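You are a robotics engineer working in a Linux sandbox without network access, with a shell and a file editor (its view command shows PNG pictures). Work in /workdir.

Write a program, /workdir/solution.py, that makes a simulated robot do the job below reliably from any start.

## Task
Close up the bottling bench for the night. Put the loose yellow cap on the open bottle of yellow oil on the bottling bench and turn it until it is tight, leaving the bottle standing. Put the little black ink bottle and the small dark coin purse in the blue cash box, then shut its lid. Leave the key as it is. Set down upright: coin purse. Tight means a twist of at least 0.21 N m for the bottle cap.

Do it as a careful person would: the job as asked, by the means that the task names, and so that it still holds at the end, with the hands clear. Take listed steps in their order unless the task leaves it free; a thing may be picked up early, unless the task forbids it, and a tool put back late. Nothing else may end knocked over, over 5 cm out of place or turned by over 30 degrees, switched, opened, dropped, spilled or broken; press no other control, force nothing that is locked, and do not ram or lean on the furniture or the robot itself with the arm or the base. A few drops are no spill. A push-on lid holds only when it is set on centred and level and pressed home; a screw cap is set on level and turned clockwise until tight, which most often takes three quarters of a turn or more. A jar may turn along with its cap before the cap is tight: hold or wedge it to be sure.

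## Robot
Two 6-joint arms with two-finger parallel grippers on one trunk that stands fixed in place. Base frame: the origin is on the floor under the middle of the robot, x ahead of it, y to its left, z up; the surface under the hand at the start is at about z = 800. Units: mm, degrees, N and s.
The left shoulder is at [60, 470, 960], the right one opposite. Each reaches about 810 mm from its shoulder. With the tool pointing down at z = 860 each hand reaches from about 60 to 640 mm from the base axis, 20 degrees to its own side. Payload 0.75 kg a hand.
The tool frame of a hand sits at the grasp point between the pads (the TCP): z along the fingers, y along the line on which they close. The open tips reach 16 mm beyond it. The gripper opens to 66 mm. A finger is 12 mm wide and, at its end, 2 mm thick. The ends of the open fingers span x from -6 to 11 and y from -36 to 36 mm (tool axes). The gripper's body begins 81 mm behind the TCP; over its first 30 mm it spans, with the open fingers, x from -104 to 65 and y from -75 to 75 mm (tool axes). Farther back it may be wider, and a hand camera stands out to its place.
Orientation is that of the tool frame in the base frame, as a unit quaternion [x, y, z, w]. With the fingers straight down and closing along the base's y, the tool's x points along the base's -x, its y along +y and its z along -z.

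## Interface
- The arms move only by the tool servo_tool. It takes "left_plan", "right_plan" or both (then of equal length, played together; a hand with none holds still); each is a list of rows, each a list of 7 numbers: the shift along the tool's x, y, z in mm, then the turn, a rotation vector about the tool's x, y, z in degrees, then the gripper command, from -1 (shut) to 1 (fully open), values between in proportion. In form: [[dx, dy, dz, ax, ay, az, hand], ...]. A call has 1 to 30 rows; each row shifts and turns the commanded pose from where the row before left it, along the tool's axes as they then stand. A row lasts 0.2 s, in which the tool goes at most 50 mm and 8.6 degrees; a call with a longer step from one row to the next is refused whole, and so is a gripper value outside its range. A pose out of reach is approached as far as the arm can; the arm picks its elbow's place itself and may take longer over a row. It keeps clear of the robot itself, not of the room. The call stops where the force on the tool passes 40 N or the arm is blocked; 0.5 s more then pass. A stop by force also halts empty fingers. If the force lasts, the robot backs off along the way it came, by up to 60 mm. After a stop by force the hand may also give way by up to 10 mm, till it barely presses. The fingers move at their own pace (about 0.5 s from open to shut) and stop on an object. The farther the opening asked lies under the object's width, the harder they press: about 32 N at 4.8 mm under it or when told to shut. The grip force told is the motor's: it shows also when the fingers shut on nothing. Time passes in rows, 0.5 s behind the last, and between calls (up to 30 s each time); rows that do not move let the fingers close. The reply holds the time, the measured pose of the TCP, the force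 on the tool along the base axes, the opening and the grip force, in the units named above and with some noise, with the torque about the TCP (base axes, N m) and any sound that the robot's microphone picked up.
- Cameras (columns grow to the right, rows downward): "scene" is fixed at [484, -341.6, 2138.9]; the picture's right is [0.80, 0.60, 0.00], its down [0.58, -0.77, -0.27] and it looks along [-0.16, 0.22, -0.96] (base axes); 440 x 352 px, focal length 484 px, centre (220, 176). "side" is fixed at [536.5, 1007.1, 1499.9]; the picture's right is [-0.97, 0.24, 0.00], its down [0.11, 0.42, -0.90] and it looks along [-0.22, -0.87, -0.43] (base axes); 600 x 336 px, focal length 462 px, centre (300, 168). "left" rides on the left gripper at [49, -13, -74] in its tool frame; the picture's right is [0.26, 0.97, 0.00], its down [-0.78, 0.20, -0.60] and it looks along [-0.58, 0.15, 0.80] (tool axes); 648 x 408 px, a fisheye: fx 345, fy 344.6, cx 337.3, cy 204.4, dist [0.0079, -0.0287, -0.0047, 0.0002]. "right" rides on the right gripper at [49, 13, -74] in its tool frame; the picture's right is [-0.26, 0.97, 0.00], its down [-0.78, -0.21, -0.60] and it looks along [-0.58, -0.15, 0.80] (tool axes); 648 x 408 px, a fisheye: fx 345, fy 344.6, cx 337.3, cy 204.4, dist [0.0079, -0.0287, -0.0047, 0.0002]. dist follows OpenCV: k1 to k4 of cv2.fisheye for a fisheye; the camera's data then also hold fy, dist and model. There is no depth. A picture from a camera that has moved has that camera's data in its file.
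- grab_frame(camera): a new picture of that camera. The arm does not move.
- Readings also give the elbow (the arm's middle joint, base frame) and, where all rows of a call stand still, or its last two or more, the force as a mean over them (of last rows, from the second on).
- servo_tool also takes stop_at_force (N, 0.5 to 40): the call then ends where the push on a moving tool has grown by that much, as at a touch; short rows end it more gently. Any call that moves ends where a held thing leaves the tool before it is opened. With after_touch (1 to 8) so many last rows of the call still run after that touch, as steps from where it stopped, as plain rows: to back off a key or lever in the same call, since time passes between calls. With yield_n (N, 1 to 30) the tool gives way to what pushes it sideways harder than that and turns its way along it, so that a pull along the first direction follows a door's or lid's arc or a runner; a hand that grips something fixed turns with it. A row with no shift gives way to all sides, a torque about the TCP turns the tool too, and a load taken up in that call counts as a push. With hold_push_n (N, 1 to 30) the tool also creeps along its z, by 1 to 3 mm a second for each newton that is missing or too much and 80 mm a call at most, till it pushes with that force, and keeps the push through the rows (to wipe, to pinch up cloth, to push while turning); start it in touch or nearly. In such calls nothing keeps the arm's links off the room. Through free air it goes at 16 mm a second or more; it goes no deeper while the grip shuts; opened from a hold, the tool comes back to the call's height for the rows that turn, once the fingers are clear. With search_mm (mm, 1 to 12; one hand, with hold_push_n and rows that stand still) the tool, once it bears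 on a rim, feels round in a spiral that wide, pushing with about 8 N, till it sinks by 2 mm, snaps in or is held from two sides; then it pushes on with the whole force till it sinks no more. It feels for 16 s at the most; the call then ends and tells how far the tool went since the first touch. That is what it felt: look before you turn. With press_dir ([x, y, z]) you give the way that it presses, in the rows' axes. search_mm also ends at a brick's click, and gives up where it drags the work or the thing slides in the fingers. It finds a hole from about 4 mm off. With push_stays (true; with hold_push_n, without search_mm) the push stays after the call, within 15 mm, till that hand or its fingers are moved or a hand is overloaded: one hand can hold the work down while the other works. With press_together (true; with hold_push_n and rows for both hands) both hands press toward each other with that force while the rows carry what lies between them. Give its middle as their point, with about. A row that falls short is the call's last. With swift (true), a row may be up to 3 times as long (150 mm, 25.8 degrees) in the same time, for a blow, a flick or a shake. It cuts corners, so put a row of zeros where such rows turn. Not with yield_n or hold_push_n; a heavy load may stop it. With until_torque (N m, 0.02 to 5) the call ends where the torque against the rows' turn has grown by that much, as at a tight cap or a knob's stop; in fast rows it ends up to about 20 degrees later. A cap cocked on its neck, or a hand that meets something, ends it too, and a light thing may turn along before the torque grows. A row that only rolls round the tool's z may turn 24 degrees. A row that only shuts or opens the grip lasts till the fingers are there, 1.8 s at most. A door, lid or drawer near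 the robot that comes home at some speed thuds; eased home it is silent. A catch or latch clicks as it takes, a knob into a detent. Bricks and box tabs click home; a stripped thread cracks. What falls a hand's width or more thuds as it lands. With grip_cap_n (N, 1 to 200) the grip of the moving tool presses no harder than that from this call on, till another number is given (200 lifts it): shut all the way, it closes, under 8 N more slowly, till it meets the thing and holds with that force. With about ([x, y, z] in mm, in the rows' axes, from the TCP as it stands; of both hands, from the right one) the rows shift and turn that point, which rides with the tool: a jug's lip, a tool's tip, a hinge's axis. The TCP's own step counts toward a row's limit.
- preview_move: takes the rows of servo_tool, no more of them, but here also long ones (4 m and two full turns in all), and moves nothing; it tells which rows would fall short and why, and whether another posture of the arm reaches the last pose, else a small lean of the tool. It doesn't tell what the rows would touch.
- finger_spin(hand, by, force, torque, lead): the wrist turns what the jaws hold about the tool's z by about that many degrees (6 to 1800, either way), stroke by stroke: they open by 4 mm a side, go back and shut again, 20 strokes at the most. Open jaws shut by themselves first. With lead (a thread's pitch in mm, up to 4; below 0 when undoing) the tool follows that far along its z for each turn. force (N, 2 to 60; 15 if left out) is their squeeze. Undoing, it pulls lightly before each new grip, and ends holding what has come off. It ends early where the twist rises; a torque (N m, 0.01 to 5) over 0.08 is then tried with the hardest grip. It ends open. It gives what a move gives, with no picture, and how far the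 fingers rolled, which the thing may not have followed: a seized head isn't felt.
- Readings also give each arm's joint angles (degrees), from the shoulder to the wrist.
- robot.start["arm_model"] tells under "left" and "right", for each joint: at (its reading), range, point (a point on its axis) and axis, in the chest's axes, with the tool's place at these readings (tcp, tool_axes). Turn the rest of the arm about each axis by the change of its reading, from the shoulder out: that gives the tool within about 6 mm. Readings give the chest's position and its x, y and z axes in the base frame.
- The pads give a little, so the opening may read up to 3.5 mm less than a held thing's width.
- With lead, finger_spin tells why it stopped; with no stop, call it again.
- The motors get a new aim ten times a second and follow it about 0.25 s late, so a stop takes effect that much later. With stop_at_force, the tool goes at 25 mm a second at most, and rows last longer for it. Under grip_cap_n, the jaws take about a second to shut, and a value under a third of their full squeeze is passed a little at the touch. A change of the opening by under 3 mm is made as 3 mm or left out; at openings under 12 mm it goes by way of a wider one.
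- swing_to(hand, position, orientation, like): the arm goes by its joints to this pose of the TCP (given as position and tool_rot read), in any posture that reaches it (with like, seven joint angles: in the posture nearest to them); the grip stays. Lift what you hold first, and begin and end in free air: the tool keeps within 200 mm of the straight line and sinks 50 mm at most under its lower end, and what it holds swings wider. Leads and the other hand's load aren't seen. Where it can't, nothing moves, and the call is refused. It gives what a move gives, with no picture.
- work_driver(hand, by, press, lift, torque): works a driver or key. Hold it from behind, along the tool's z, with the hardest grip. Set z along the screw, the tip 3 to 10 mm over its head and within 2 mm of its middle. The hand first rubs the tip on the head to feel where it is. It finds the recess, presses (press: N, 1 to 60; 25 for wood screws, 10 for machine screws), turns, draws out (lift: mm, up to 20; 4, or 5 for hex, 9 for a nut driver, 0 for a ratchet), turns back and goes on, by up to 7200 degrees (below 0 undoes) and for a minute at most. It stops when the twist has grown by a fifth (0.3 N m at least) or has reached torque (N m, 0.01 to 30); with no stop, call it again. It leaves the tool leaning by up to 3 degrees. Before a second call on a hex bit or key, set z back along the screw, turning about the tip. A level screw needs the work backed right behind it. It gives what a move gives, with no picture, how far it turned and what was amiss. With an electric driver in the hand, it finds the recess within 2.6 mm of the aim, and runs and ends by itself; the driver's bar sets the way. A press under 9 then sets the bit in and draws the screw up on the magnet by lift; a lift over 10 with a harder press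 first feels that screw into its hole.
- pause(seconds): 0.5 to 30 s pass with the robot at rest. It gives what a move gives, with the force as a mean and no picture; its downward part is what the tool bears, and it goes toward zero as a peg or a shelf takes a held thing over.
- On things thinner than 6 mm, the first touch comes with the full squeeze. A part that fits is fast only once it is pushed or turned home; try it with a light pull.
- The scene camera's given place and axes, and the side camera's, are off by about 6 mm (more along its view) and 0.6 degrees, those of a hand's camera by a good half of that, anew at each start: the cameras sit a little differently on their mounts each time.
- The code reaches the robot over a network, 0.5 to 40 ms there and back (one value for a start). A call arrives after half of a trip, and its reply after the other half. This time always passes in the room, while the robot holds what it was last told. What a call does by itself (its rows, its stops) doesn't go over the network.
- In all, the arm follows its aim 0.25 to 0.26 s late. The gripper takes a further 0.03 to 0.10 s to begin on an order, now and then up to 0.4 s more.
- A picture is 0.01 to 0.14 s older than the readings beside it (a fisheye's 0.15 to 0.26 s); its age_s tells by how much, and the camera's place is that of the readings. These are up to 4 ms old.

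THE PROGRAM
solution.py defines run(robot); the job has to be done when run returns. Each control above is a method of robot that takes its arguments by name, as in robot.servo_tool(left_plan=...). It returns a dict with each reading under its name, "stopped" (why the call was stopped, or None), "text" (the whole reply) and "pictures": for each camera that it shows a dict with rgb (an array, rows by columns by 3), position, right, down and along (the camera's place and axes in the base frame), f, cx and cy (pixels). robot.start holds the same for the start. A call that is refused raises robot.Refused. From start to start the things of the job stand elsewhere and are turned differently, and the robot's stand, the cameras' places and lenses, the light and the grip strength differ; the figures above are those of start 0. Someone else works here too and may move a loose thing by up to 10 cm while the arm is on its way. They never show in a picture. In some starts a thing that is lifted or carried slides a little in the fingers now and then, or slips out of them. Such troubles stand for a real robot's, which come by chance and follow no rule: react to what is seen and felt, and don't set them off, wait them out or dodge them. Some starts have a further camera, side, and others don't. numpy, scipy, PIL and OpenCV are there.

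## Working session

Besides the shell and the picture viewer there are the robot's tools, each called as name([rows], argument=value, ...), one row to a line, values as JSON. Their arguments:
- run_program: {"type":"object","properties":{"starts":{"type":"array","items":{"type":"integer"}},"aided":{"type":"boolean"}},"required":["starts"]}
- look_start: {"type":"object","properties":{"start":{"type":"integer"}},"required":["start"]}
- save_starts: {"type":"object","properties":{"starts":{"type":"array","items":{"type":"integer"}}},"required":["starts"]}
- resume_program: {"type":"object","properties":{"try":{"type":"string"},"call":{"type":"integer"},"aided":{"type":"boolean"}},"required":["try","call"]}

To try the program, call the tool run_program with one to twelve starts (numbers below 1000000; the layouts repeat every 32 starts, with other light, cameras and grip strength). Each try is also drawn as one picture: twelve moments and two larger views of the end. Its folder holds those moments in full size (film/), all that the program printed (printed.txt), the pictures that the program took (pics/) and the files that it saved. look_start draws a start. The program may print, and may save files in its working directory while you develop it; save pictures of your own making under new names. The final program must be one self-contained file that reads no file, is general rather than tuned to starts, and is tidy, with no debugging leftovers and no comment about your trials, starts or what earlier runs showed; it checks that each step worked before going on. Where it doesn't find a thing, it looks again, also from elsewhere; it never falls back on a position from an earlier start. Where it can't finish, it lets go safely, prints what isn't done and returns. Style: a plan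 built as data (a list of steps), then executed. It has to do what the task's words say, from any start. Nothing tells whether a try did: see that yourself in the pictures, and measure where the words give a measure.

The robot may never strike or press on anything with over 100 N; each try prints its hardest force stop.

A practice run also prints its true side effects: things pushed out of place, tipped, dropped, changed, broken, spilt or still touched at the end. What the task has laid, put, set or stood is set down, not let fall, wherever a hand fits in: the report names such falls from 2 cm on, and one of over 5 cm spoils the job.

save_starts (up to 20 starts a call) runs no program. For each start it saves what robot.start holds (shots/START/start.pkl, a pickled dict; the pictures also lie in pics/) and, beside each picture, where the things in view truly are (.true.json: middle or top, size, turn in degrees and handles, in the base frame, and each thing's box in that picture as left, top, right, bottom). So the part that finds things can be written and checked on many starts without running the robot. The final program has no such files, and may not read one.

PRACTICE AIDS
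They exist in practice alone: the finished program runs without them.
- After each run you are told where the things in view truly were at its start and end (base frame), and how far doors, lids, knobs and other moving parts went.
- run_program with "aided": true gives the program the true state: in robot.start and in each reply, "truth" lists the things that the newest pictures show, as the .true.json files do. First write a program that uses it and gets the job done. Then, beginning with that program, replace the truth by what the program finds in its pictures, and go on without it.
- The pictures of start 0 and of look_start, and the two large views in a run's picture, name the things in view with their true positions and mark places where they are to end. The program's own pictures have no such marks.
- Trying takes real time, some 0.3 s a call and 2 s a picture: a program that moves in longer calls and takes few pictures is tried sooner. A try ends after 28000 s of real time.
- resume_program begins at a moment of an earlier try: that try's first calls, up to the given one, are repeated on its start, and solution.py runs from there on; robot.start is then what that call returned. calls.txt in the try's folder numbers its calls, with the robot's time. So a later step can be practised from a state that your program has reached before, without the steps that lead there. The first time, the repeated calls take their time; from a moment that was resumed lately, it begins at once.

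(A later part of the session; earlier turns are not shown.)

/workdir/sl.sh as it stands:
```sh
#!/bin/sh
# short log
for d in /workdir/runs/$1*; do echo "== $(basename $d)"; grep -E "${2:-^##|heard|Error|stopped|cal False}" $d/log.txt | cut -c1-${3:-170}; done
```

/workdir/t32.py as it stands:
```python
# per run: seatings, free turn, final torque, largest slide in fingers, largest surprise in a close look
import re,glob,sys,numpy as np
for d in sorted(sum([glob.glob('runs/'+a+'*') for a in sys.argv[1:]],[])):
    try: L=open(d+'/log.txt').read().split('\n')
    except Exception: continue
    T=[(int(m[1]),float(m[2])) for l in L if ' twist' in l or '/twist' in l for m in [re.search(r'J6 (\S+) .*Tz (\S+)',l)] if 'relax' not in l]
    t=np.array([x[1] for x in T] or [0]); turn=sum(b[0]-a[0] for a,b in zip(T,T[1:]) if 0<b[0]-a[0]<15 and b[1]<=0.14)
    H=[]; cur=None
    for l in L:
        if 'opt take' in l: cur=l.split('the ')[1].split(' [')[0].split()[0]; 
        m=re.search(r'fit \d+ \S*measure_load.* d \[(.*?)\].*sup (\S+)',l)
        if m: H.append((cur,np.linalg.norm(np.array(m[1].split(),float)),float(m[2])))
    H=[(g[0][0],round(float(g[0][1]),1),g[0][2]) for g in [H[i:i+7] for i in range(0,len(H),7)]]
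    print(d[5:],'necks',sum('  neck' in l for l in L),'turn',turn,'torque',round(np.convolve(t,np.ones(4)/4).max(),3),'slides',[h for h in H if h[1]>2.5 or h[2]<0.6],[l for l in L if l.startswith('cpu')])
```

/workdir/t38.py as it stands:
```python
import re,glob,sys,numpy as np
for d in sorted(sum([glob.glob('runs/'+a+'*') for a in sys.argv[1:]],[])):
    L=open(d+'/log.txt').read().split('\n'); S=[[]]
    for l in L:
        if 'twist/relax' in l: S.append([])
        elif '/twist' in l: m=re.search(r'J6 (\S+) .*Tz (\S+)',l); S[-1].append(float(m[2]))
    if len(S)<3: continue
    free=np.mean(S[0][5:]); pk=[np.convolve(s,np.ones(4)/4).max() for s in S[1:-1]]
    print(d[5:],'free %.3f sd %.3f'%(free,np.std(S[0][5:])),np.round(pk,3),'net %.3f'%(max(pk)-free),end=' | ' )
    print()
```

run_program(starts=[139,140,141,142,143])

```text
start 139: the program ran to its end; ended at 717 s after 473 calls; force stops 3, the hardest at 40 N; side effects: none; picture: runs/039_start139/film.png
truly, at the start (base frame, mm): oil bottle middle [355.0, -116.0, 912.0], turned -26.0 degrees; coin purse middle [335.0, 268.0, 832.0], turned 25.0 degrees; cash box top [405.0, 53.0, 804.0], turned -172.0 degrees; ink bottle middle [500.0, 280.0, 824.0], turned -90.0 degrees; cash box lid middle [417.0, -33.0, 945.0], turned to 76.0 degrees (shut 0.0, open 105.0); cash box key middle [388.0, 140.0, 830.0], turned to 90.0 degrees (shut 0.0, open 90.0); cash box middle [405.0, 53.0, 829.0], turned -172.0 degrees; bottle cap middle [420.0, -250.0, 807.0], turned -90.0 degrees; lid middle [500.0, 280.0, 845.0], turned -90.0 degrees
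truly, at the end (base frame, mm): oil bottle middle [352.0, -117.0, 912.0], turned -89.0 degrees; coin purse middle [462.0, 76.0, 836.0], turned -66.0 degrees; cash box top [405.0, 53.0, 804.0], turned -172.0 degrees; ink bottle middle [359.0, 50.0, 828.0], turned 115.0 degrees; cash box lid middle [405.0, 54.0, 877.0], turned to -0.0 degrees (shut 0.0, open 105.0); bottle cap middle [640.0, 470.0, 1020.0], turned 30.0 degrees; bottle cap middle [352.0, -117.0, 1020.0], turned 81.0 degrees
truly, parts that move: cash box lid turns from 0 (shut) to 105 (open) degrees: 76 at the start, -0 to 76 on the way, -0 at the end; cash box key turns from 0 (shut) to 90 (open) degrees: 90 at the start, 90 to 90 on the way, 90 at the end; ink pad lid turns from 0 (shut) to 150 (open) degrees: -0 at the start, -0 to -0 on the way, -0 at the end; kitchen scale tare button slides from 0 (shut) to 2 (open) mm: -0 at the start, -0 to -0 on the way, -0 at the end; clear key slides from 0 (shut) to 2 (open) mm: -0 at the start, -0 to -0 on the way, -0 at the end; 0 key slides from 0 (shut) to 2 (open) mm: -0 at the start, -0 to -0 on the way, -0 at the end; 1 key slides from 0 (shut) to 2 (open) mm: -0 at the start, -0 to -0 on the way, -0 at the end; equals key slides from 0 (shut) to 2 (open) mm: -0 at the start, -0 to -0 on the way, -0 at the end
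The bench is closed up.

start 140: the program ran to its end; ended at 725 s after 456 calls; force stops 0; side effects: none; picture: runs/039_start140/film.png
truly, at the start (base frame, mm): oil bottle middle [457.0, -222.0, 912.0], turned 32.0 degrees; coin purse middle [381.0, 195.0, 832.0], turned 63.0 degrees; cash box top [421.0, -17.0, 804.0], turned 85.0 degrees; ink bottle middle [500.0, 180.0, 824.0], turned -90.0 degrees; cash box lid middle [335.0, -9.0, 945.0], turned to 76.0 degrees (shut 0.0, open 105.0); lid middle [500.0, 180.0, 845.0], turned -90.0 degrees; cash box middle [420.0, -17.0, 829.0], turned 85.0 degrees; cash box key middle [510.0, -21.0, 830.0], turned to 90.0 degrees (shut 0.0, open 90.0); bottle cap middle [420.0, -350.0, 807.0], turned -90.0 degrees
truly, at the end (base frame, mm): oil bottle middle [454.0, -226.0, 912.0], turned 21.0 degrees; coin purse middle [419.0, 41.0, 836.0], turned 36.0 degrees; cash box top [421.0, -19.0, 804.0], turned 84.0 degrees; ink bottle middle [405.0, -27.0, 828.0], turned 7.0 degrees; cash box lid middle [422.0, -19.0, 877.0], turned to -0.0 degrees (shut 0.0, open 105.0); bottle cap middle [454.0, -226.0, 1020.0], turned 136.0 degrees; bottle cap middle [640.0, 370.0, 1020.0], turned 30.0 degrees
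truly, parts that move: cash box lid turns from 0 (shut) to 105 (open) degrees: 76 at the start, -0 to 105 on the way, -0 at the end; cash box key turns from 0 (shut) to 90 (open) degrees: 90 at the start, 90 to 90 on the way, 90 at the end; ink pad lid turns from 0 (shut) to 150 (open) degrees: -0 at the start, -0 to -0 on the way, -0 at the end; plus key slides from 0 (shut) to 2 (open) mm: -0 at the start, -0 to -0 on the way, -0 at the end; minus key slides from 0 (shut) to 2 (open) mm: -0 at the start, -0 to -0 on the way, -0 at the end; times key slides from 0 (shut) to 2 (open) mm: -0 at the start, -0 to -0 on the way, -0 at the end; kitchen scale tare button slides from 0 (shut) to 2 (open) mm: -0 at the start, -0 to -0 on the way, -0 at the end; clear key slides from 0 (shut) to 2 (open) mm: -0 at the start, -0 to -0 on the way, -0 at the end
The bench is closed up.

start 141: the program ran to its end; ended at 638 s after 403 calls; force stops 1, the hardest at 40 N; side effects: none; picture: runs/039_start141/film.png
truly, at the start (base frame, mm): oil bottle middle [393.0, -180.0, 912.0], turned 118.0 degrees; coin purse middle [378.0, 303.0, 832.0], turned 56.0 degrees; cash box top [431.0, 69.0, 804.0], turned -179.0 degrees; ink bottle middle [500.0, 280.0, 824.0], turned -90.0 degrees; cash box lid middle [433.0, -18.0, 945.0], turned to 76.0 degrees (shut 0.0, open 105.0); cash box key middle [425.0, 157.0, 830.0], turned to 90.0 degrees (shut 0.0, open 90.0); cash box middle [431.0, 68.0, 829.0], turned -179.0 degrees; bottle cap middle [420.0, -250.0, 807.0], turned -90.0 degrees; lid middle [500.0, 280.0, 845.0], turned -90.0 degrees
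truly, at the end (base frame, mm): oil bottle middle [396.0, -181.0, 912.0], turned 92.0 degrees; coin purse middle [376.0, 91.0, 836.0], turned 101.0 degrees; cash box top [431.0, 69.0, 804.0], turned -179.0 degrees; ink bottle middle [484.0, 97.0, 828.0], turned 74.0 degrees; cash box lid middle [431.0, 70.0, 877.0], turned to -0.0 degrees (shut 0.0, open 105.0); bottle cap middle [396.0, -181.0, 1020.0], turned 127.0 degrees; bottle cap middle [640.0, 470.0, 1020.0], turned 30.0 degrees
truly, parts that move: cash box lid turns from 0 (shut) to 105 (open) degrees: 76 at the start, -0 to 76 on the way, -0 at the end; cash box key turns from 0 (shut) to 90 (open) degrees: 90 at the start, 90 to 90 on the way, 90 at the end; ink pad lid turns from 0 (shut) to 150 (open) degrees: -0 at the start, -0 to -0 on the way, -0 at the end; kitchen scale tare button slides from 0 (shut) to 2 (open) mm: -0 at the start, -0 to -0 on the way, -0 at the end; clear key slides from 0 (shut) to 2 (open) mm: -0 at the start, -0 to -0 on the way, -0 at the end; 0 key slides from 0 (shut) to 2 (open) mm: -0 at the start, -0 to -0 on the way, -0 at the end; 1 key slides from 0 (shut) to 2 (open) mm: -0 at the start, -0 to -0 on the way, -0 at the end; equals key slides from 0 (shut) to 2 (open) mm: -0 at the start, -0 to -0 on the way, -0 at the end
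The bench is closed up.

start 142: the program ran to its end; ended at 652 s after 413 calls; force stops 0; side effects: none; picture: runs/039_start142/film.png
truly, at the start (base frame, mm): oil bottle middle [378.0, -183.0, 912.0], turned -94.0 degrees; coin purse middle [307.0, 230.0, 832.0], turned -96.0 degrees; cash box top [416.0, 22.0, 804.0], turned 172.0 degrees; ink bottle middle [500.0, 230.0, 824.0], turned -90.0 degrees; cash box lid middle [405.0, -64.0, 945.0], turned to 76.0 degrees (shut 0.0, open 105.0); cash box key middle [424.0, 110.0, 830.0], turned to 90.0 degrees (shut 0.0, open 90.0); cash box middle [416.0, 22.0, 829.0], turned 172.0 degrees; lid middle [500.0, 230.0, 845.0], turned -90.0 degrees; bottle cap middle [420.0, -300.0, 807.0], turned -90.0 degrees; clear key middle [592.0, 66.0, 817.0], slid to -0.0 (shut 0.0, open 2.0)
truly, at the end (base frame, mm): oil bottle middle [376.0, -186.0, 912.0], turned -109.0 degrees; coin purse middle [365.0, 50.0, 836.0], turned 75.0 degrees; cash box top [416.0, 21.0, 804.0], turned 173.0 degrees; ink bottle middle [453.0, 38.0, 828.0], turned 101.0 degrees; cash box lid middle [416.0, 23.0, 877.0], turned to -0.0 degrees (shut 0.0, open 105.0); bottle cap middle [376.0, -186.0, 1020.0], turned 126.0 degrees; bottle cap middle [640.0, 420.0, 1020.0], turned 30.0 degrees
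truly, parts that move: cash box lid turns from 0 (shut) to 105 (open) degrees: 76 at the start, -0 to 76 on the way, -0 at the end; cash box key turns from 0 (shut) to 90 (open) degrees: 90 at the start, 90 to 90 on the way, 90 at the end; clear key slides from 0 (shut) to 2 (open) mm: -0 at the start, -0 to -0 on the way, -0 at the end; ink pad lid turns from 0 (shut) to 150 (open) degrees: -0 at the start, -0 to -0 on the way, -0 at the end; kitchen scale tare button slides from 0 (shut) to 2 (open) mm: -0 at the start, -0 to -0 on the way, -0 at the end; 1 key slides from 0 (shut) to 2 (open) mm: -0 at the start, -0 to -0 on the way, -0 at the end; 0 key slides from 0 (shut) to 2 (open) mm: -0 at the start, -0 to -0 on the way, -0 at the end; 4 key slides from 0 (shut) to 2 (open) mm: -0 at the start, -0 to -0 on the way, -0 at the end
The bench is closed up.

start 143: the program ran to its end; ended at 632 s after 409 calls; force stops 0; side effects: none; picture: runs/039_start143/film.png
truly, at the start (base frame, mm): oil bottle middle [381.0, -135.0, 912.0], turned 13.0 degrees; coin purse middle [370.0, 232.0, 832.0], turned -140.0 degrees; cash box top [338.0, 61.0, 804.0], turned 174.0 degrees; ink bottle middle [450.0, 230.0, 824.0], turned -90.0 degrees; cash box lid middle [328.0, -25.0, 945.0], turned to 76.0 degrees (shut 0.0, open 105.0); cash box key middle [344.0, 149.0, 830.0], turned to 90.0 degrees (shut 0.0, open 90.0); cash box middle [338.0, 61.0, 829.0], turned 174.0 degrees; lid middle [450.0, 230.0, 845.0], turned -90.0 degrees; bottle cap middle [370.0, -300.0, 807.0], turned -90.0 degrees; plus key middle [542.0, -6.0, 817.0], slid to -0.0 (shut 0.0, open 2.0); clear key middle [542.0, 66.0, 817.0], slid to -0.0 (shut 0.0, open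 2.0); equals key middle [542.0, 18.0, 817.0], slid to -0.0 (shut 0.0, open 2.0); kitchen scale tare button middle [551.0, 162.0, 819.0], slid to -0.0 (shut 0.0, open 2.0); 0 key middle [542.0, 42.0, 817.0], slid to -0.0 (shut 0.0, open 2.0); minus key middle [565.0, -6.0, 817.0], slid to -0.0 (shut 0.0, open 2.0); 1 key middle [565.0, 66.0, 817.0], slid to -0.0 (shut 0.0, open 2.0)
truly, at the end (base frame, mm): oil bottle middle [380.0, -137.0, 912.0], turned -1.0 degrees; coin purse middle [283.0, 89.0, 836.0], turned -102.0 degrees; cash box top [338.0, 61.0, 804.0], turned 174.0 degrees; ink bottle middle [383.0, 81.0, 828.0], turned -13.0 degrees; cash box lid middle [338.0, 62.0, 877.0], turned to -0.0 degrees (shut 0.0, open 105.0); bottle cap middle [590.0, 420.0, 1020.0], turned 30.0 degrees; bottle cap middle [380.0, -137.0, 1020.0], turned 115.0 degrees; empty bottle middle [590.0, 420.0, 912.0], turned 30.0 degrees
truly, parts that move: cash box lid turns from 0 (shut) to 105 (open) degrees: 76 at the start, -0 to 76 on the way, -0 at the end; cash box key turns from 0 (shut) to 90 (open) degrees: 90 at the start, 90 to 90 on the way, 90 at the end; plus key slides from 0 (shut) to 2 (open) mm: -0 at the start, -0 to -0 on the way, -0 at the end; clear key slides from 0 (shut) to 2 (open) mm: -0 at the start, -0 to -0 on the way, -0 at the end; equals key slides from 0 (shut) to 2 (open) mm: -0 at the start, -0 to -0 on the way, -0 at the end; kitchen scale tare button slides from 0 (shut) to 2 (open) mm: -0 at the start, -0 to -0 on the way, -0 at the end; 0 key slides from 0 (shut) to 2 (open) mm: -0 at the start, -0 to -0 on the way, -0 at the end; minus key slides from 0 (shut) to 2 (open) mm: -0 at the start, -0 to -0 on the way, -0 at the end
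The bench is closed up.
```

```bash
cd /workdir && python3 t38.py 039; python3 t32.py 037 039 | cut -c1-150; ./sl.sh 03[79] "stopped" 120; grep "twist" runs/039_start139/log.txt | tail -50 | awk '{printf "%s ", $0; print ""}' | sed 's/tighten_cap.twist//' | cut -c1-90; rm -rf runs/00* runs/01[0-3]* runs/01[5-9]*
```

```text
039_start139 free 0.069 sd 0.019 [0.29  0.325] net 0.256 | 
039_start140 free 0.062 sd 0.018 [0.332] net 0.271 | 
039_start141 free 0.061 sd 0.028 [0.315] net 0.254 | 
039_start142 free 0.073 sd 0.022 [0.328] net 0.255 | 
039_start143 free 0.060 sd 0.022 [0.323] net 0.263 | 
037_start134 necks 1 turn 340 torque 0.32 slides [('coin', 0.7, 0.59)] ['cpu 162.57']
037_start135 necks 1 turn 348 torque 0.325 slides [('ink', 3.4, 0.83), ('ink', 2.7, 0.74)] ['cpu 171.12']
037_start136 necks 1 turn 323 torque 0.345 slides [('ink', 2.6, 0.84), ('ink', 0.3, 0.55), ('coin', 2.7, 0.7)] ['cpu 165.19']
037_start137 necks 1 turn 331 torque 0.335 slides [('coin', 3.2, 0.31)] ['cpu 135.36']
037_start138 necks 1 turn 357 torque 0.335 slides [] ['cpu 126.2']
039_start139 necks 1 turn 357 torque 0.325 slides [('ink', 3.0, 0.92), ('coin', 2.8, 0.6)] ['cpu 124.99']
039_start140 necks 1 turn 340 torque 0.332 slides [('ink', 3.4, 0.62), ('coin', 3.1, 0.61)] ['cpu 152.71']
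039_start141 necks 1 turn 332 torque 0.315 slides [('ink', 2.6, 0.95), ('coin', 4.1, 0.49)] ['cpu 128.15']
039_start142 necks 1 turn 340 torque 0.328 slides [('coin', 4.0, 0.61)] ['cpu 129.25']
039_start143 necks 1 turn 360 torque 0.323 slides [('coin', 1.9, 0.42)] ['cpu 125.93']
== 037_start134
== 037_start135
== 037_start136
== 037_start137
== 037_start138
206 r tighten_cap/twist [ 488.6 -331.2 1027.4] lag [0 0 0] J6 -45 F [12  5 11] Tz -0.02 w 29.5  stopped in row 3 (right 
== 039_start139
212 r tighten_cap/twist [ 358.5 -114.7 1031.8] lag [0 0 0] J6 -59 F [4 5 4] Tz -0.02 w 29.4  stopped in row 3 (right han
220 r tighten_cap/twist [ 357.8 -115.6 1029. ] lag [0 0 0] J6 -37 F [4 5 4] Tz -0.03 w 29.6  stopped in row 3 (right han
261 r tighten_cap/twist [ 357.1 -115.8 1032. ] lag [0 0 0] J6 -125 F [ 7 10  8] Tz 0.0 w 29.6  stopped in row 3 (right h
== 039_start140
== 039_start141
201 r tighten_cap/twist [ 396.7 -176.9 1027.5] lag [0 0 0] J6 -65 F [-5 -4  0] Tz 0.01 w 29.6  stopped in row 3 (right h
== 039_start142
== 039_start143
158 r  [ 360.3 -114.7 1032.9] lag [ 0  2 19] J6 50 F [ 6  6 21] Tz 0.06 w 30.1  
159 r  [ 360.4 -114.8 1032.8] lag [ 0  1 18] J6 60 F [-3 -3 12] Tz 0.08 w 30.1  
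160 r  [ 360.5 -114.5 1032.8] lag [ 0  2 19] J6 70 F [-1 -3 16] Tz 0.08 w 30.1  
161 r  [ 360.5 -114.6 1032.7] lag [ 0  2 19] J6 80 F [ 3  4 19] Tz 0.06 w 30.1  
162 r  [ 360.6 -114.6 1032.7] lag [ 0  2 18] J6 90 F [-2 -4 15] Tz 0.04 w 30.1  
163 r  [ 360.3 -114.7 1032.6] lag [-1  2 18] J6 100 F [-7 -8 11] Tz 0.07 w 30.1  
164 r  [ 360.4 -114.9 1032.5] lag [ 0  2 18] J6 110 F [-8 -9 10] Tz 0.06 w 30.1  
165 r  [ 360.1 -115.  1032.3] lag [ 0  2 18] J6 120 F [-6 -8 10] Tz 0.06 w 29.9  
166 r  [ 359.9 -115.  1032. ] lag [ 0  3 18] J6 130 F [ 3  4 20] Tz 0.05 w 29.9  
167 r  [ 360.  -115.  1031.9] lag [ 0  2 18] J6 140 F [ 0  0 16] Tz 0.07 w 29.9  
168 r  [ 359.9 -115.1 1031.8] lag [ 0  2 18] J6 150 F [-1 -1 15] Tz 0.08 w 29.9  
169 r twist/relax [ 358.9 -114.3 1032. ] lag [-1  1 -4] J6 150 F [-7 -8  1] Tz 0.05 w 29.9
199 r  [ 359.7 -114.9 1033.8] lag [2 2 0] J6 -140 F [-2 -4 -1] Tz 0.03 w 29.8  
200 r  [ 359.7 -115.3 1033.6] lag [ 2  3 11] J6 -140 F [ 8  9 14] Tz 0.06 w 29.8  
201 r  [ 359.5 -115.4 1033.5] lag [ 1  2 17] J6 -140 F [ 1  3 17] Tz -0.01 w 29.6  
202 r  [ 359.2 -115.6 1033.3] lag [ 1  2 18] J6 -130 F [ 7  6 20] Tz 0.08 w 29.6  
203 r  [ 359.2 -115.5 1033.1] lag [ 0  2 17] J6 -120 F [ 5  6 19] Tz 0.05 w 29.6  
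204 r  [ 359.2 -115.5 1033.1] lag [ 0  2 18] J6 -110 F [-6 -7 10] Tz 0.08 w 29.6  
205 r  [ 359.1 -115.6 1032.9] lag [ 0  2 18] J6 -100 F [-4 -6 12] Tz 0.09 w 29.6  
206 r  [ 359.  -115.5 1032.8] lag [ 0  2 19] J6 -90 F [ 2  1 17] Tz 0.13 w 29.6  
207 r  [ 358.7 -115.  1032.8] lag [ 0  3 19] J6 -80 F [-6 -6 10] Tz 0.14 w 29.6  
208 r  [ 358.8 -114.9 1032.7] lag [ 0  3 20] J6 -71 F [ 4  4 20] Tz 0.19 w 29.6  
209 r  [ 358.8 -114.8 1032.6] lag [ 0  4 28] J6 -68 F [ 8  9 30] Tz 0.28 w 29.6  
210 r  [ 358.8 -114.8 1032.6] lag [ 0  3 30] J6 -65 F [-13 -14  12] Tz 0.24 w 29.6  
211 r  [ 358.7 -114.6 1032.3] lag [ 1  4 34] J6 -62 F [ 1  1 27] Tz 0.28 w 29.6  
212 r  [ 358.5 -114.7 1031.8] lag [0 0 0] J6 -59 F [4 5 4] Tz -0.02 w 29.4  stopped in row
213 r  [ 358.6 -115.  1031.9] lag [ 1  0 22] J6 -57 F [12 12 25] Tz 0.29 w 29.4  
214 r  [ 358.5 -115.1 1031.7] lag [ 0  0 30] J6 -55 F [-2 -2 22] Tz 0.32 w 29.4  
215 r  [ 358.3 -115.2 1031.1] lag [ 0  1 32] J6 -51 F [-6 -6 20] Tz 0.28 w 29.4  
216 r  [ 358.2 -115.4 1030.7] lag [ 1  1 35] J6 -48 F [ 2  2 27] Tz 0.27 w 29.4  
217 r  [ 358.2 -115.4 1030.3] lag [ 0  1 35] J6 -45 F [-5 -8 22] Tz 0.26 w 29.6  
218 r  [ 358.1 -115.3 1029.8] lag [ 0  2 35] J6 -42 F [ 1  1 26] Tz 0.33 w 29.6  
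219 r  [ 358.  -115.8 1029.5] lag [ 0  1 36] J6 -39 F [-12 -16  17] Tz 0.24 w 29.6  
220 r  [ 357.8 -115.6 1029. ] lag [0 0 0] J6 -37 F [4 5 4] Tz -0.03 w 29.6  stopped in row
221 r  [ 357.8 -115.8 1029. ] lag [ 1  1 21] J6 -35 F [11 12 26] Tz 0.29 w 29.6  
222 r twist/relax [ 357.7 -115.7 1029. ] lag [ 0  0 -4] J6 -35 F [-5 -5  0] Tz 0.03 w 29.6
256 r  [ 356.8 -115.8 1032.6] lag [ 0  2 -3] J6 -139 F [5 6 0] Tz 0.02 w 29.6  
257 r  [ 356.9 -116.2 1032.5] lag [ 0  1 13] J6 -139 F [12 12 21] Tz 0.01 w 29.6  
258 r  [ 357.4 -116.5 1032.5] lag [-1  0 14] J6 -139 F [ 7  9 18] Tz 0.0 w 29.6  
259 r  [ 356.9 -116.  1032.3] lag [-2  0 16] J6 -130 F [-8 -7  6] Tz 0.2 w 29.6  
260 r  [ 357.1 -115.9 1032.2] lag [ 0  2 29] J6 -127 F [-10 -13  13] Tz 0.27 w 29.6  
261 r  [ 357.1 -115.8 1032. ] lag [0 0 0] J6 -125 F [ 7 10  8] Tz 0.0 w 29.6  stopped in r
262 r  [ 357.3 -116.1 1032. ] lag [ 1  0 20] J6 -123 F [-1 -4 14] Tz 0.28 w 29.4  
263 r  [ 357.3 -116.1 1032.1] lag [ 1  1 29] J6 -120 F [-2 -3 22] Tz 0.37 w 29.4  
264 r  [ 357.3 -116.2 1031.5] lag [ 1  1 32] J6 -117 F [ 3  3 26] Tz 0.23 w 29.6  
265 r  [ 357.3 -116.4 1031.3] lag [ 1  1 34] J6 -114 F [ 2  1 27] Tz 0.28 w 29.6  
266 r  [ 357.2 -116.4 1031. ] lag [ 0  1 34] J6 -111 F [ 0  1 27] Tz 0.36 w 29.6  
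267 r  [ 357.1 -116.7 1030.9] lag [ 0  1 34] J6 -108 F [ -9 -11  18] Tz 0.33 w 29.6  
268 r  [ 357.  -116.7 1030.5] lag [ 1  2 36] J6 -105 F [ 4  5 31] Tz 0.33 w 29.6  
269 r twist/relax [ 356.8 -116.4 1030.4] lag [ 0  1 -4] J6 -105 F [-6 -7 -1] Tz 0.02 w 29.
```

run_program(starts=[144,145,146,147,148])

```text
start 144: the program ran to its end; ended at 659 s after 405 calls; force stops 0; side effects: none; picture: runs/040_start144/film.png
truly, at the start (base frame, mm): oil bottle middle [401.0, -274.0, 912.0], turned 48.0 degrees; coin purse middle [323.0, 93.0, 832.0], turned -83.0 degrees; cash box top [460.0, -30.0, 804.0], turned -90.0 degrees; ink bottle middle [500.0, 180.0, 824.0], turned -90.0 degrees; cash box lid middle [547.0, -30.0, 945.0], turned to 76.0 degrees (shut 0.0, open 105.0); cash box key middle [371.0, -34.0, 830.0], turned to 90.0 degrees (shut 0.0, open 90.0); lid middle [500.0, 180.0, 845.0], turned -90.0 degrees; cash box middle [460.0, -30.0, 829.0], turned -90.0 degrees; bottle cap middle [420.0, -350.0, 807.0], turned -90.0 degrees; plus key middle [591.0, -56.0, 817.0], slid to -0.0 (shut 0.0, open 2.0)
truly, at the end (base frame, mm): oil bottle middle [399.0, -274.0, 912.0], turned 40.0 degrees; coin purse middle [436.0, 29.0, 836.0], turned -11.0 degrees; cash box top [460.0, -30.0, 804.0], turned -90.0 degrees; ink bottle middle [448.0, -43.0, 828.0], turned -51.0 degrees; cash box lid middle [459.0, -30.0, 877.0], turned to -0.0 degrees (shut 0.0, open 105.0); bottle cap middle [399.0, -274.0, 1020.0], turned -80.0 degrees; bottle cap middle [640.0, 370.0, 1020.0], turned 30.0 degrees
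truly, parts that move: cash box lid turns from 0 (shut) to 105 (open) degrees: 76 at the start, -0 to 76 on the way, -0 at the end; cash box key turns from 0 (shut) to 90 (open) degrees: 90 at the start, 90 to 90 on the way, 90 at the end; plus key slides from 0 (shut) to 2 (open) mm: -0 at the start, -0 to -0 on the way, -0 at the end; ink pad lid turns from 0 (shut) to 150 (open) degrees: -0 at the start, -0 to -0 on the way, -0 at the end; minus key slides from 0 (shut) to 2 (open) mm: -0 at the start, -0 to -0 on the way, -0 at the end; equals key slides from 0 (shut) to 2 (open) mm: -0 at the start, -0 to -0 on the way, -0 at the end; kitchen scale tare button slides from 0 (shut) to 2 (open) mm: -0 at the start, -0 to -0 on the way, -0 at the end; clear key slides from 0 (shut) to 2 (open) mm: -0 at the start, -0 to -0 on the way, -0 at the end
The bench is closed up.

start 145: the program ran to its end; ended at 697 s after 452 calls; force stops 1, the hardest at 40 N; side effects: none; picture: runs/040_start145/film.png
truly, at the start (base frame, mm): oil bottle middle [514.0, -268.0, 912.0], turned 102.0 degrees; coin purse middle [337.0, 210.0, 832.0], turned 166.0 degrees; cash box top [411.0, -70.0, 804.0], turned 163.0 degrees; ink bottle middle [500.0, 230.0, 824.0], turned -90.0 degrees; cash box lid middle [385.0, -153.0, 945.0], turned to 76.0 degrees (shut 0.0, open 105.0); cash box key middle [434.0, 16.0, 830.0], turned to 90.0 degrees (shut 0.0, open 90.0); bottle cap middle [420.0, -300.0, 807.0], turned -90.0 degrees; cash box middle [411.0, -70.0, 829.0], turned 163.0 degrees; lid middle [500.0, 230.0, 845.0], turned -90.0 degrees; clear key middle [592.0, 66.0, 817.0], slid to -0.0 (shut 0.0, open 2.0); 0 key middle [592.0, 42.0, 817.0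], slid to -0.0 (shut 0.0, open 2.0)
truly, at the end (base frame, mm): oil bottle middle [507.0, -272.0, 912.0], turned 80.0 degrees; coin purse middle [373.0, -35.0, 836.0], turned -112.0 degrees; cash box top [411.0, -70.0, 804.0], turned 163.0 degrees; ink bottle middle [431.0, -77.0, 828.0], turned -137.0 degrees; cash box lid middle [411.0, -69.0, 877.0], turned to -0.0 degrees (shut 0.0, open 105.0); bottle cap middle [507.0, -272.0, 1020.0], turned -39.0 degrees; bottle cap middle [640.0, 420.0, 1020.0], turned 30.0 degrees
truly, parts that move: cash box lid turns from 0 (shut) to 105 (open) degrees: 76 at the start, -0 to 76 on the way, -0 at the end; cash box key turns from 0 (shut) to 90 (open) degrees: 90 at the start, 90 to 90 on the way, 90 at the end; clear key slides from 0 (shut) to 2 (open) mm: -0 at the start, -0 to -0 on the way, -0 at the end; 0 key slides from 0 (shut) to 2 (open) mm: -0 at the start, -0 to -0 on the way, -0 at the end; ink pad lid turns from 0 (shut) to 150 (open) degrees: -0 at the start, -0 to -0 on the way, -0 at the end; kitchen scale tare button slides from 0 (shut) to 2 (open) mm: -0 at the start, -0 to -0 on the way, -0 at the end; 1 key slides from 0 (shut) to 2 (open) mm: -0 at the start, -0 to -0 on the way, -0 at the end; 4 key slides from 0 (shut) to 2 (open) mm: -0 at the start, -0 to -0 on the way, -0 at the end
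Trying to stow the ink: the ink bottle is not seen where it should be.
The bench is closed up.

start 146: the program ran to its end; ended at 638 s after 425 calls; force stops 0; side effects: none; picture: runs/040_start146/film.png
truly, at the start (base frame, mm): oil bottle middle [418.0, -185.0, 912.0], turned -92.0 degrees; coin purse middle [400.0, 206.0, 832.0], turned -111.0 degrees; cash box top [459.0, 66.0, 804.0], turned -179.0 degrees; ink bottle middle [550.0, 230.0, 824.0], turned -90.0 degrees; cash box lid middle [460.0, -21.0, 945.0], turned to 76.0 degrees (shut 0.0, open 105.0); cash box key middle [454.0, 155.0, 830.0], turned to 90.0 degrees (shut 0.0, open 90.0); cash box middle [459.0, 65.0, 829.0], turned -179.0 degrees; bottle cap middle [470.0, -300.0, 807.0], turned -90.0 degrees; lid middle [550.0, 230.0, 845.0], turned -90.0 degrees
truly, at the end (base frame, mm): oil bottle middle [418.0, -188.0, 912.0], turned -106.0 degrees; coin purse middle [408.0, 87.0, 836.0], turned -102.0 degrees; cash box top [459.0, 66.0, 804.0], turned -179.0 degrees; ink bottle middle [497.0, 84.0, 828.0], turned -39.0 degrees; cash box lid middle [459.0, 67.0, 877.0], turned to -0.0 degrees (shut 0.0, open 105.0); bottle cap middle [418.0, -188.0, 1020.0], turned 147.0 degrees
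truly, parts that move: cash box lid turns from 0 (shut) to 105 (open) degrees: 76 at the start, -0 to 76 on the way, -0 at the end; cash box key turns from 0 (shut) to 90 (open) degrees: 90 at the start, 90 to 90 on the way, 90 at the end; ink pad lid turns from 0 (shut) to 150 (open) degrees: -0 at the start, -0 to -0 on the way, -0 at the end; kitchen scale tare button slides from 0 (shut) to 2 (open) mm: -0 at the start, -0 to -0 on the way, -0 at the end; clear key slides from 0 (shut) to 2 (open) mm: -0 at the start, -0 to -0 on the way, -0 at the end; 1 key slides from 0 (shut) to 2 (open) mm: -0 at the start, -0 to -0 on the way, -0 at the end; 0 key slides from 0 (shut) to 2 (open) mm: -0 at the start, -0 to -0 on the way, -0 at the end; 4 key slides from 0 (shut) to 2 (open) mm: -0 at the start, -0 to -0 on the way, -0 at the end
The bench is closed up.

start 147: the program ran to its end; ended at 860 s after 512 calls; force stops 2, the hardest at 40 N; side effects: ink bottle tipped; ink bottle was dropped, not set down; picture: runs/040_start147/film.png
truly, at the start (base frame, mm): oil bottle middle [459.0, -197.0, 912.0], turned 82.0 degrees; coin purse middle [509.0, 327.0, 832.0], turned 8.0 degrees; cash box top [462.0, -15.0, 804.0], turned -10.0 degrees; ink bottle middle [550.0, 230.0, 824.0], turned -90.0 degrees; cash box lid middle [477.0, 70.0, 945.0], turned to 76.0 degrees (shut 0.0, open 105.0); cash box key middle [451.0, -103.0, 830.0], turned to 90.0 degrees (shut 0.0, open 90.0); cash box middle [462.0, -15.0, 829.0], turned -10.0 degrees; bottle cap middle [470.0, -300.0, 807.0], turned -90.0 degrees; lid middle [550.0, 230.0, 845.0], turned -90.0 degrees
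truly, at the end (base frame, mm): oil bottle middle [455.0, -199.0, 912.0], turned 45.0 degrees; coin purse middle [399.0, 17.0, 836.0], turned -49.0 degrees; cash box top [462.0, -15.0, 804.0], turned -10.0 degrees; ink bottle middle [587.0, 144.0, 813.0], turned -160.0 degrees; cash box lid middle [484.0, 113.0, 934.0], turned to 105.0 degrees (shut 0.0, open 105.0); bottle cap middle [455.0, -199.0, 1020.0], turned -110.0 degrees
truly, parts that move: cash box lid turns from 0 (shut) to 105 (open) degrees: 76 at the start, 76 to 105 on the way, 105 at the end; cash box key turns from 0 (shut) to 90 (open) degrees: 90 at the start, 90 to 90 on the way, 90 at the end; kitchen scale tare button slides from 0 (shut) to 2 (open) mm: -0 at the start, -0 to -0 on the way, -0 at the end; clear key slides from 0 (shut) to 2 (open) mm: -0 at the start, -0 to -0 on the way, -0 at the end; 1 key slides from 0 (shut) to 2 (open) mm: -0 at the start, -0 to -0 on the way, -0 at the end; 0 key slides from 0 (shut) to 2 (open) mm: -0 at the start, -0 to -0 on the way, -0 at the end; 4 key slides from 0 (shut) to 2 (open) mm: -0 at the start, -0 to -0 on the way, -0 at the end; ink pad lid turns from 0 (shut) to 150 (open) degrees: -0 at the start, -0 to -0 on the way, -0 at the end
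Trying to stow the ink: stopped in row 7 (left hand): the held thing left the tool; the commanded pose is now the measured one.
Trying to stow the ink: no room to take the ink bottle.
Trying to stow the ink: no room to take the ink bottle.
Trying to stow the ink: no room to take the ink bottle.
Not done: stow the ink; shut the lid.

start 148: the program ran to its end; ended at 948 s after 614 calls; force stops 1, the hardest at 40 N; side effects: none; picture: runs/040_start148/film.png
truly, at the start (base frame, mm): oil bottle middle [534.0, -247.0, 912.0], turned -69.0 degrees; coin purse middle [495.0, 342.0, 832.0], turned -50.0 degrees; cash box top [457.0, 20.0, 804.0], turned 87.0 degrees; ink bottle middle [500.0, 280.0, 824.0], turned -90.0 degrees; cash box lid middle [371.0, 24.0, 945.0], turned to 76.0 degrees (shut 0.0, open 105.0); cash box middle [457.0, 20.0, 829.0], turned 87.0 degrees; lid middle [500.0, 280.0, 845.0], turned -90.0 degrees; cash box key middle [546.0, 19.0, 830.0], turned to 90.0 degrees (shut 0.0, open 90.0); left bay door middle [409.0, -1002.0, 910.0], turned to 168.0 degrees (shut 0.0, open 172.0)
truly, at the end (base frame, mm): oil bottle middle [536.0, -242.0, 912.0], turned -103.0 degrees; coin purse middle [457.0, 77.0, 836.0], turned -51.0 degrees; ink bottle middle [457.0, 15.0, 828.0], turned 102.0 degrees; cash box lid middle [458.0, 20.0, 877.0], turned to -0.0 degrees (shut 0.0, open 105.0); bottle cap middle [640.0, 470.0, 1020.0], turned 30.0 degrees; bottle cap middle [536.0, -242.0, 1020.0], turned 9.0 degrees
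truly, parts that move: cash box lid turns from 0 (shut) to 105 (open) degrees: 76 at the start, -0 to 105 on the way, -0 at the end; cash box key turns from 0 (shut) to 90 (open) degrees: 90 at the start, 90 to 90 on the way, 90 at the end; left bay door turns from 0 (shut) to 172 (open) degrees: 168 at the start, 168 to 168 on the way, 168 at the end; ink pad lid turns from 0 (shut) to 150 (open) degrees: -0 at the start, -0 to -0 on the way, -0 at the end; kitchen scale tare button slides from 0 (shut) to 2 (open) mm: -0 at the start, -0 to -0 on the way, -0 at the end; clear key slides from 0 (shut) to 2 (open) mm: -0 at the start, -0 to -0 on the way, -0 at the end; 0 key slides from 0 (shut) to 2 (open) mm: -0 at the start, -0 to -0 on the way, -0 at the end; 1 key slides from 0 (shut) to 2 (open) mm: -0 at the start, -0 to -0 on the way, -0 at the end
The bench is closed up.
```

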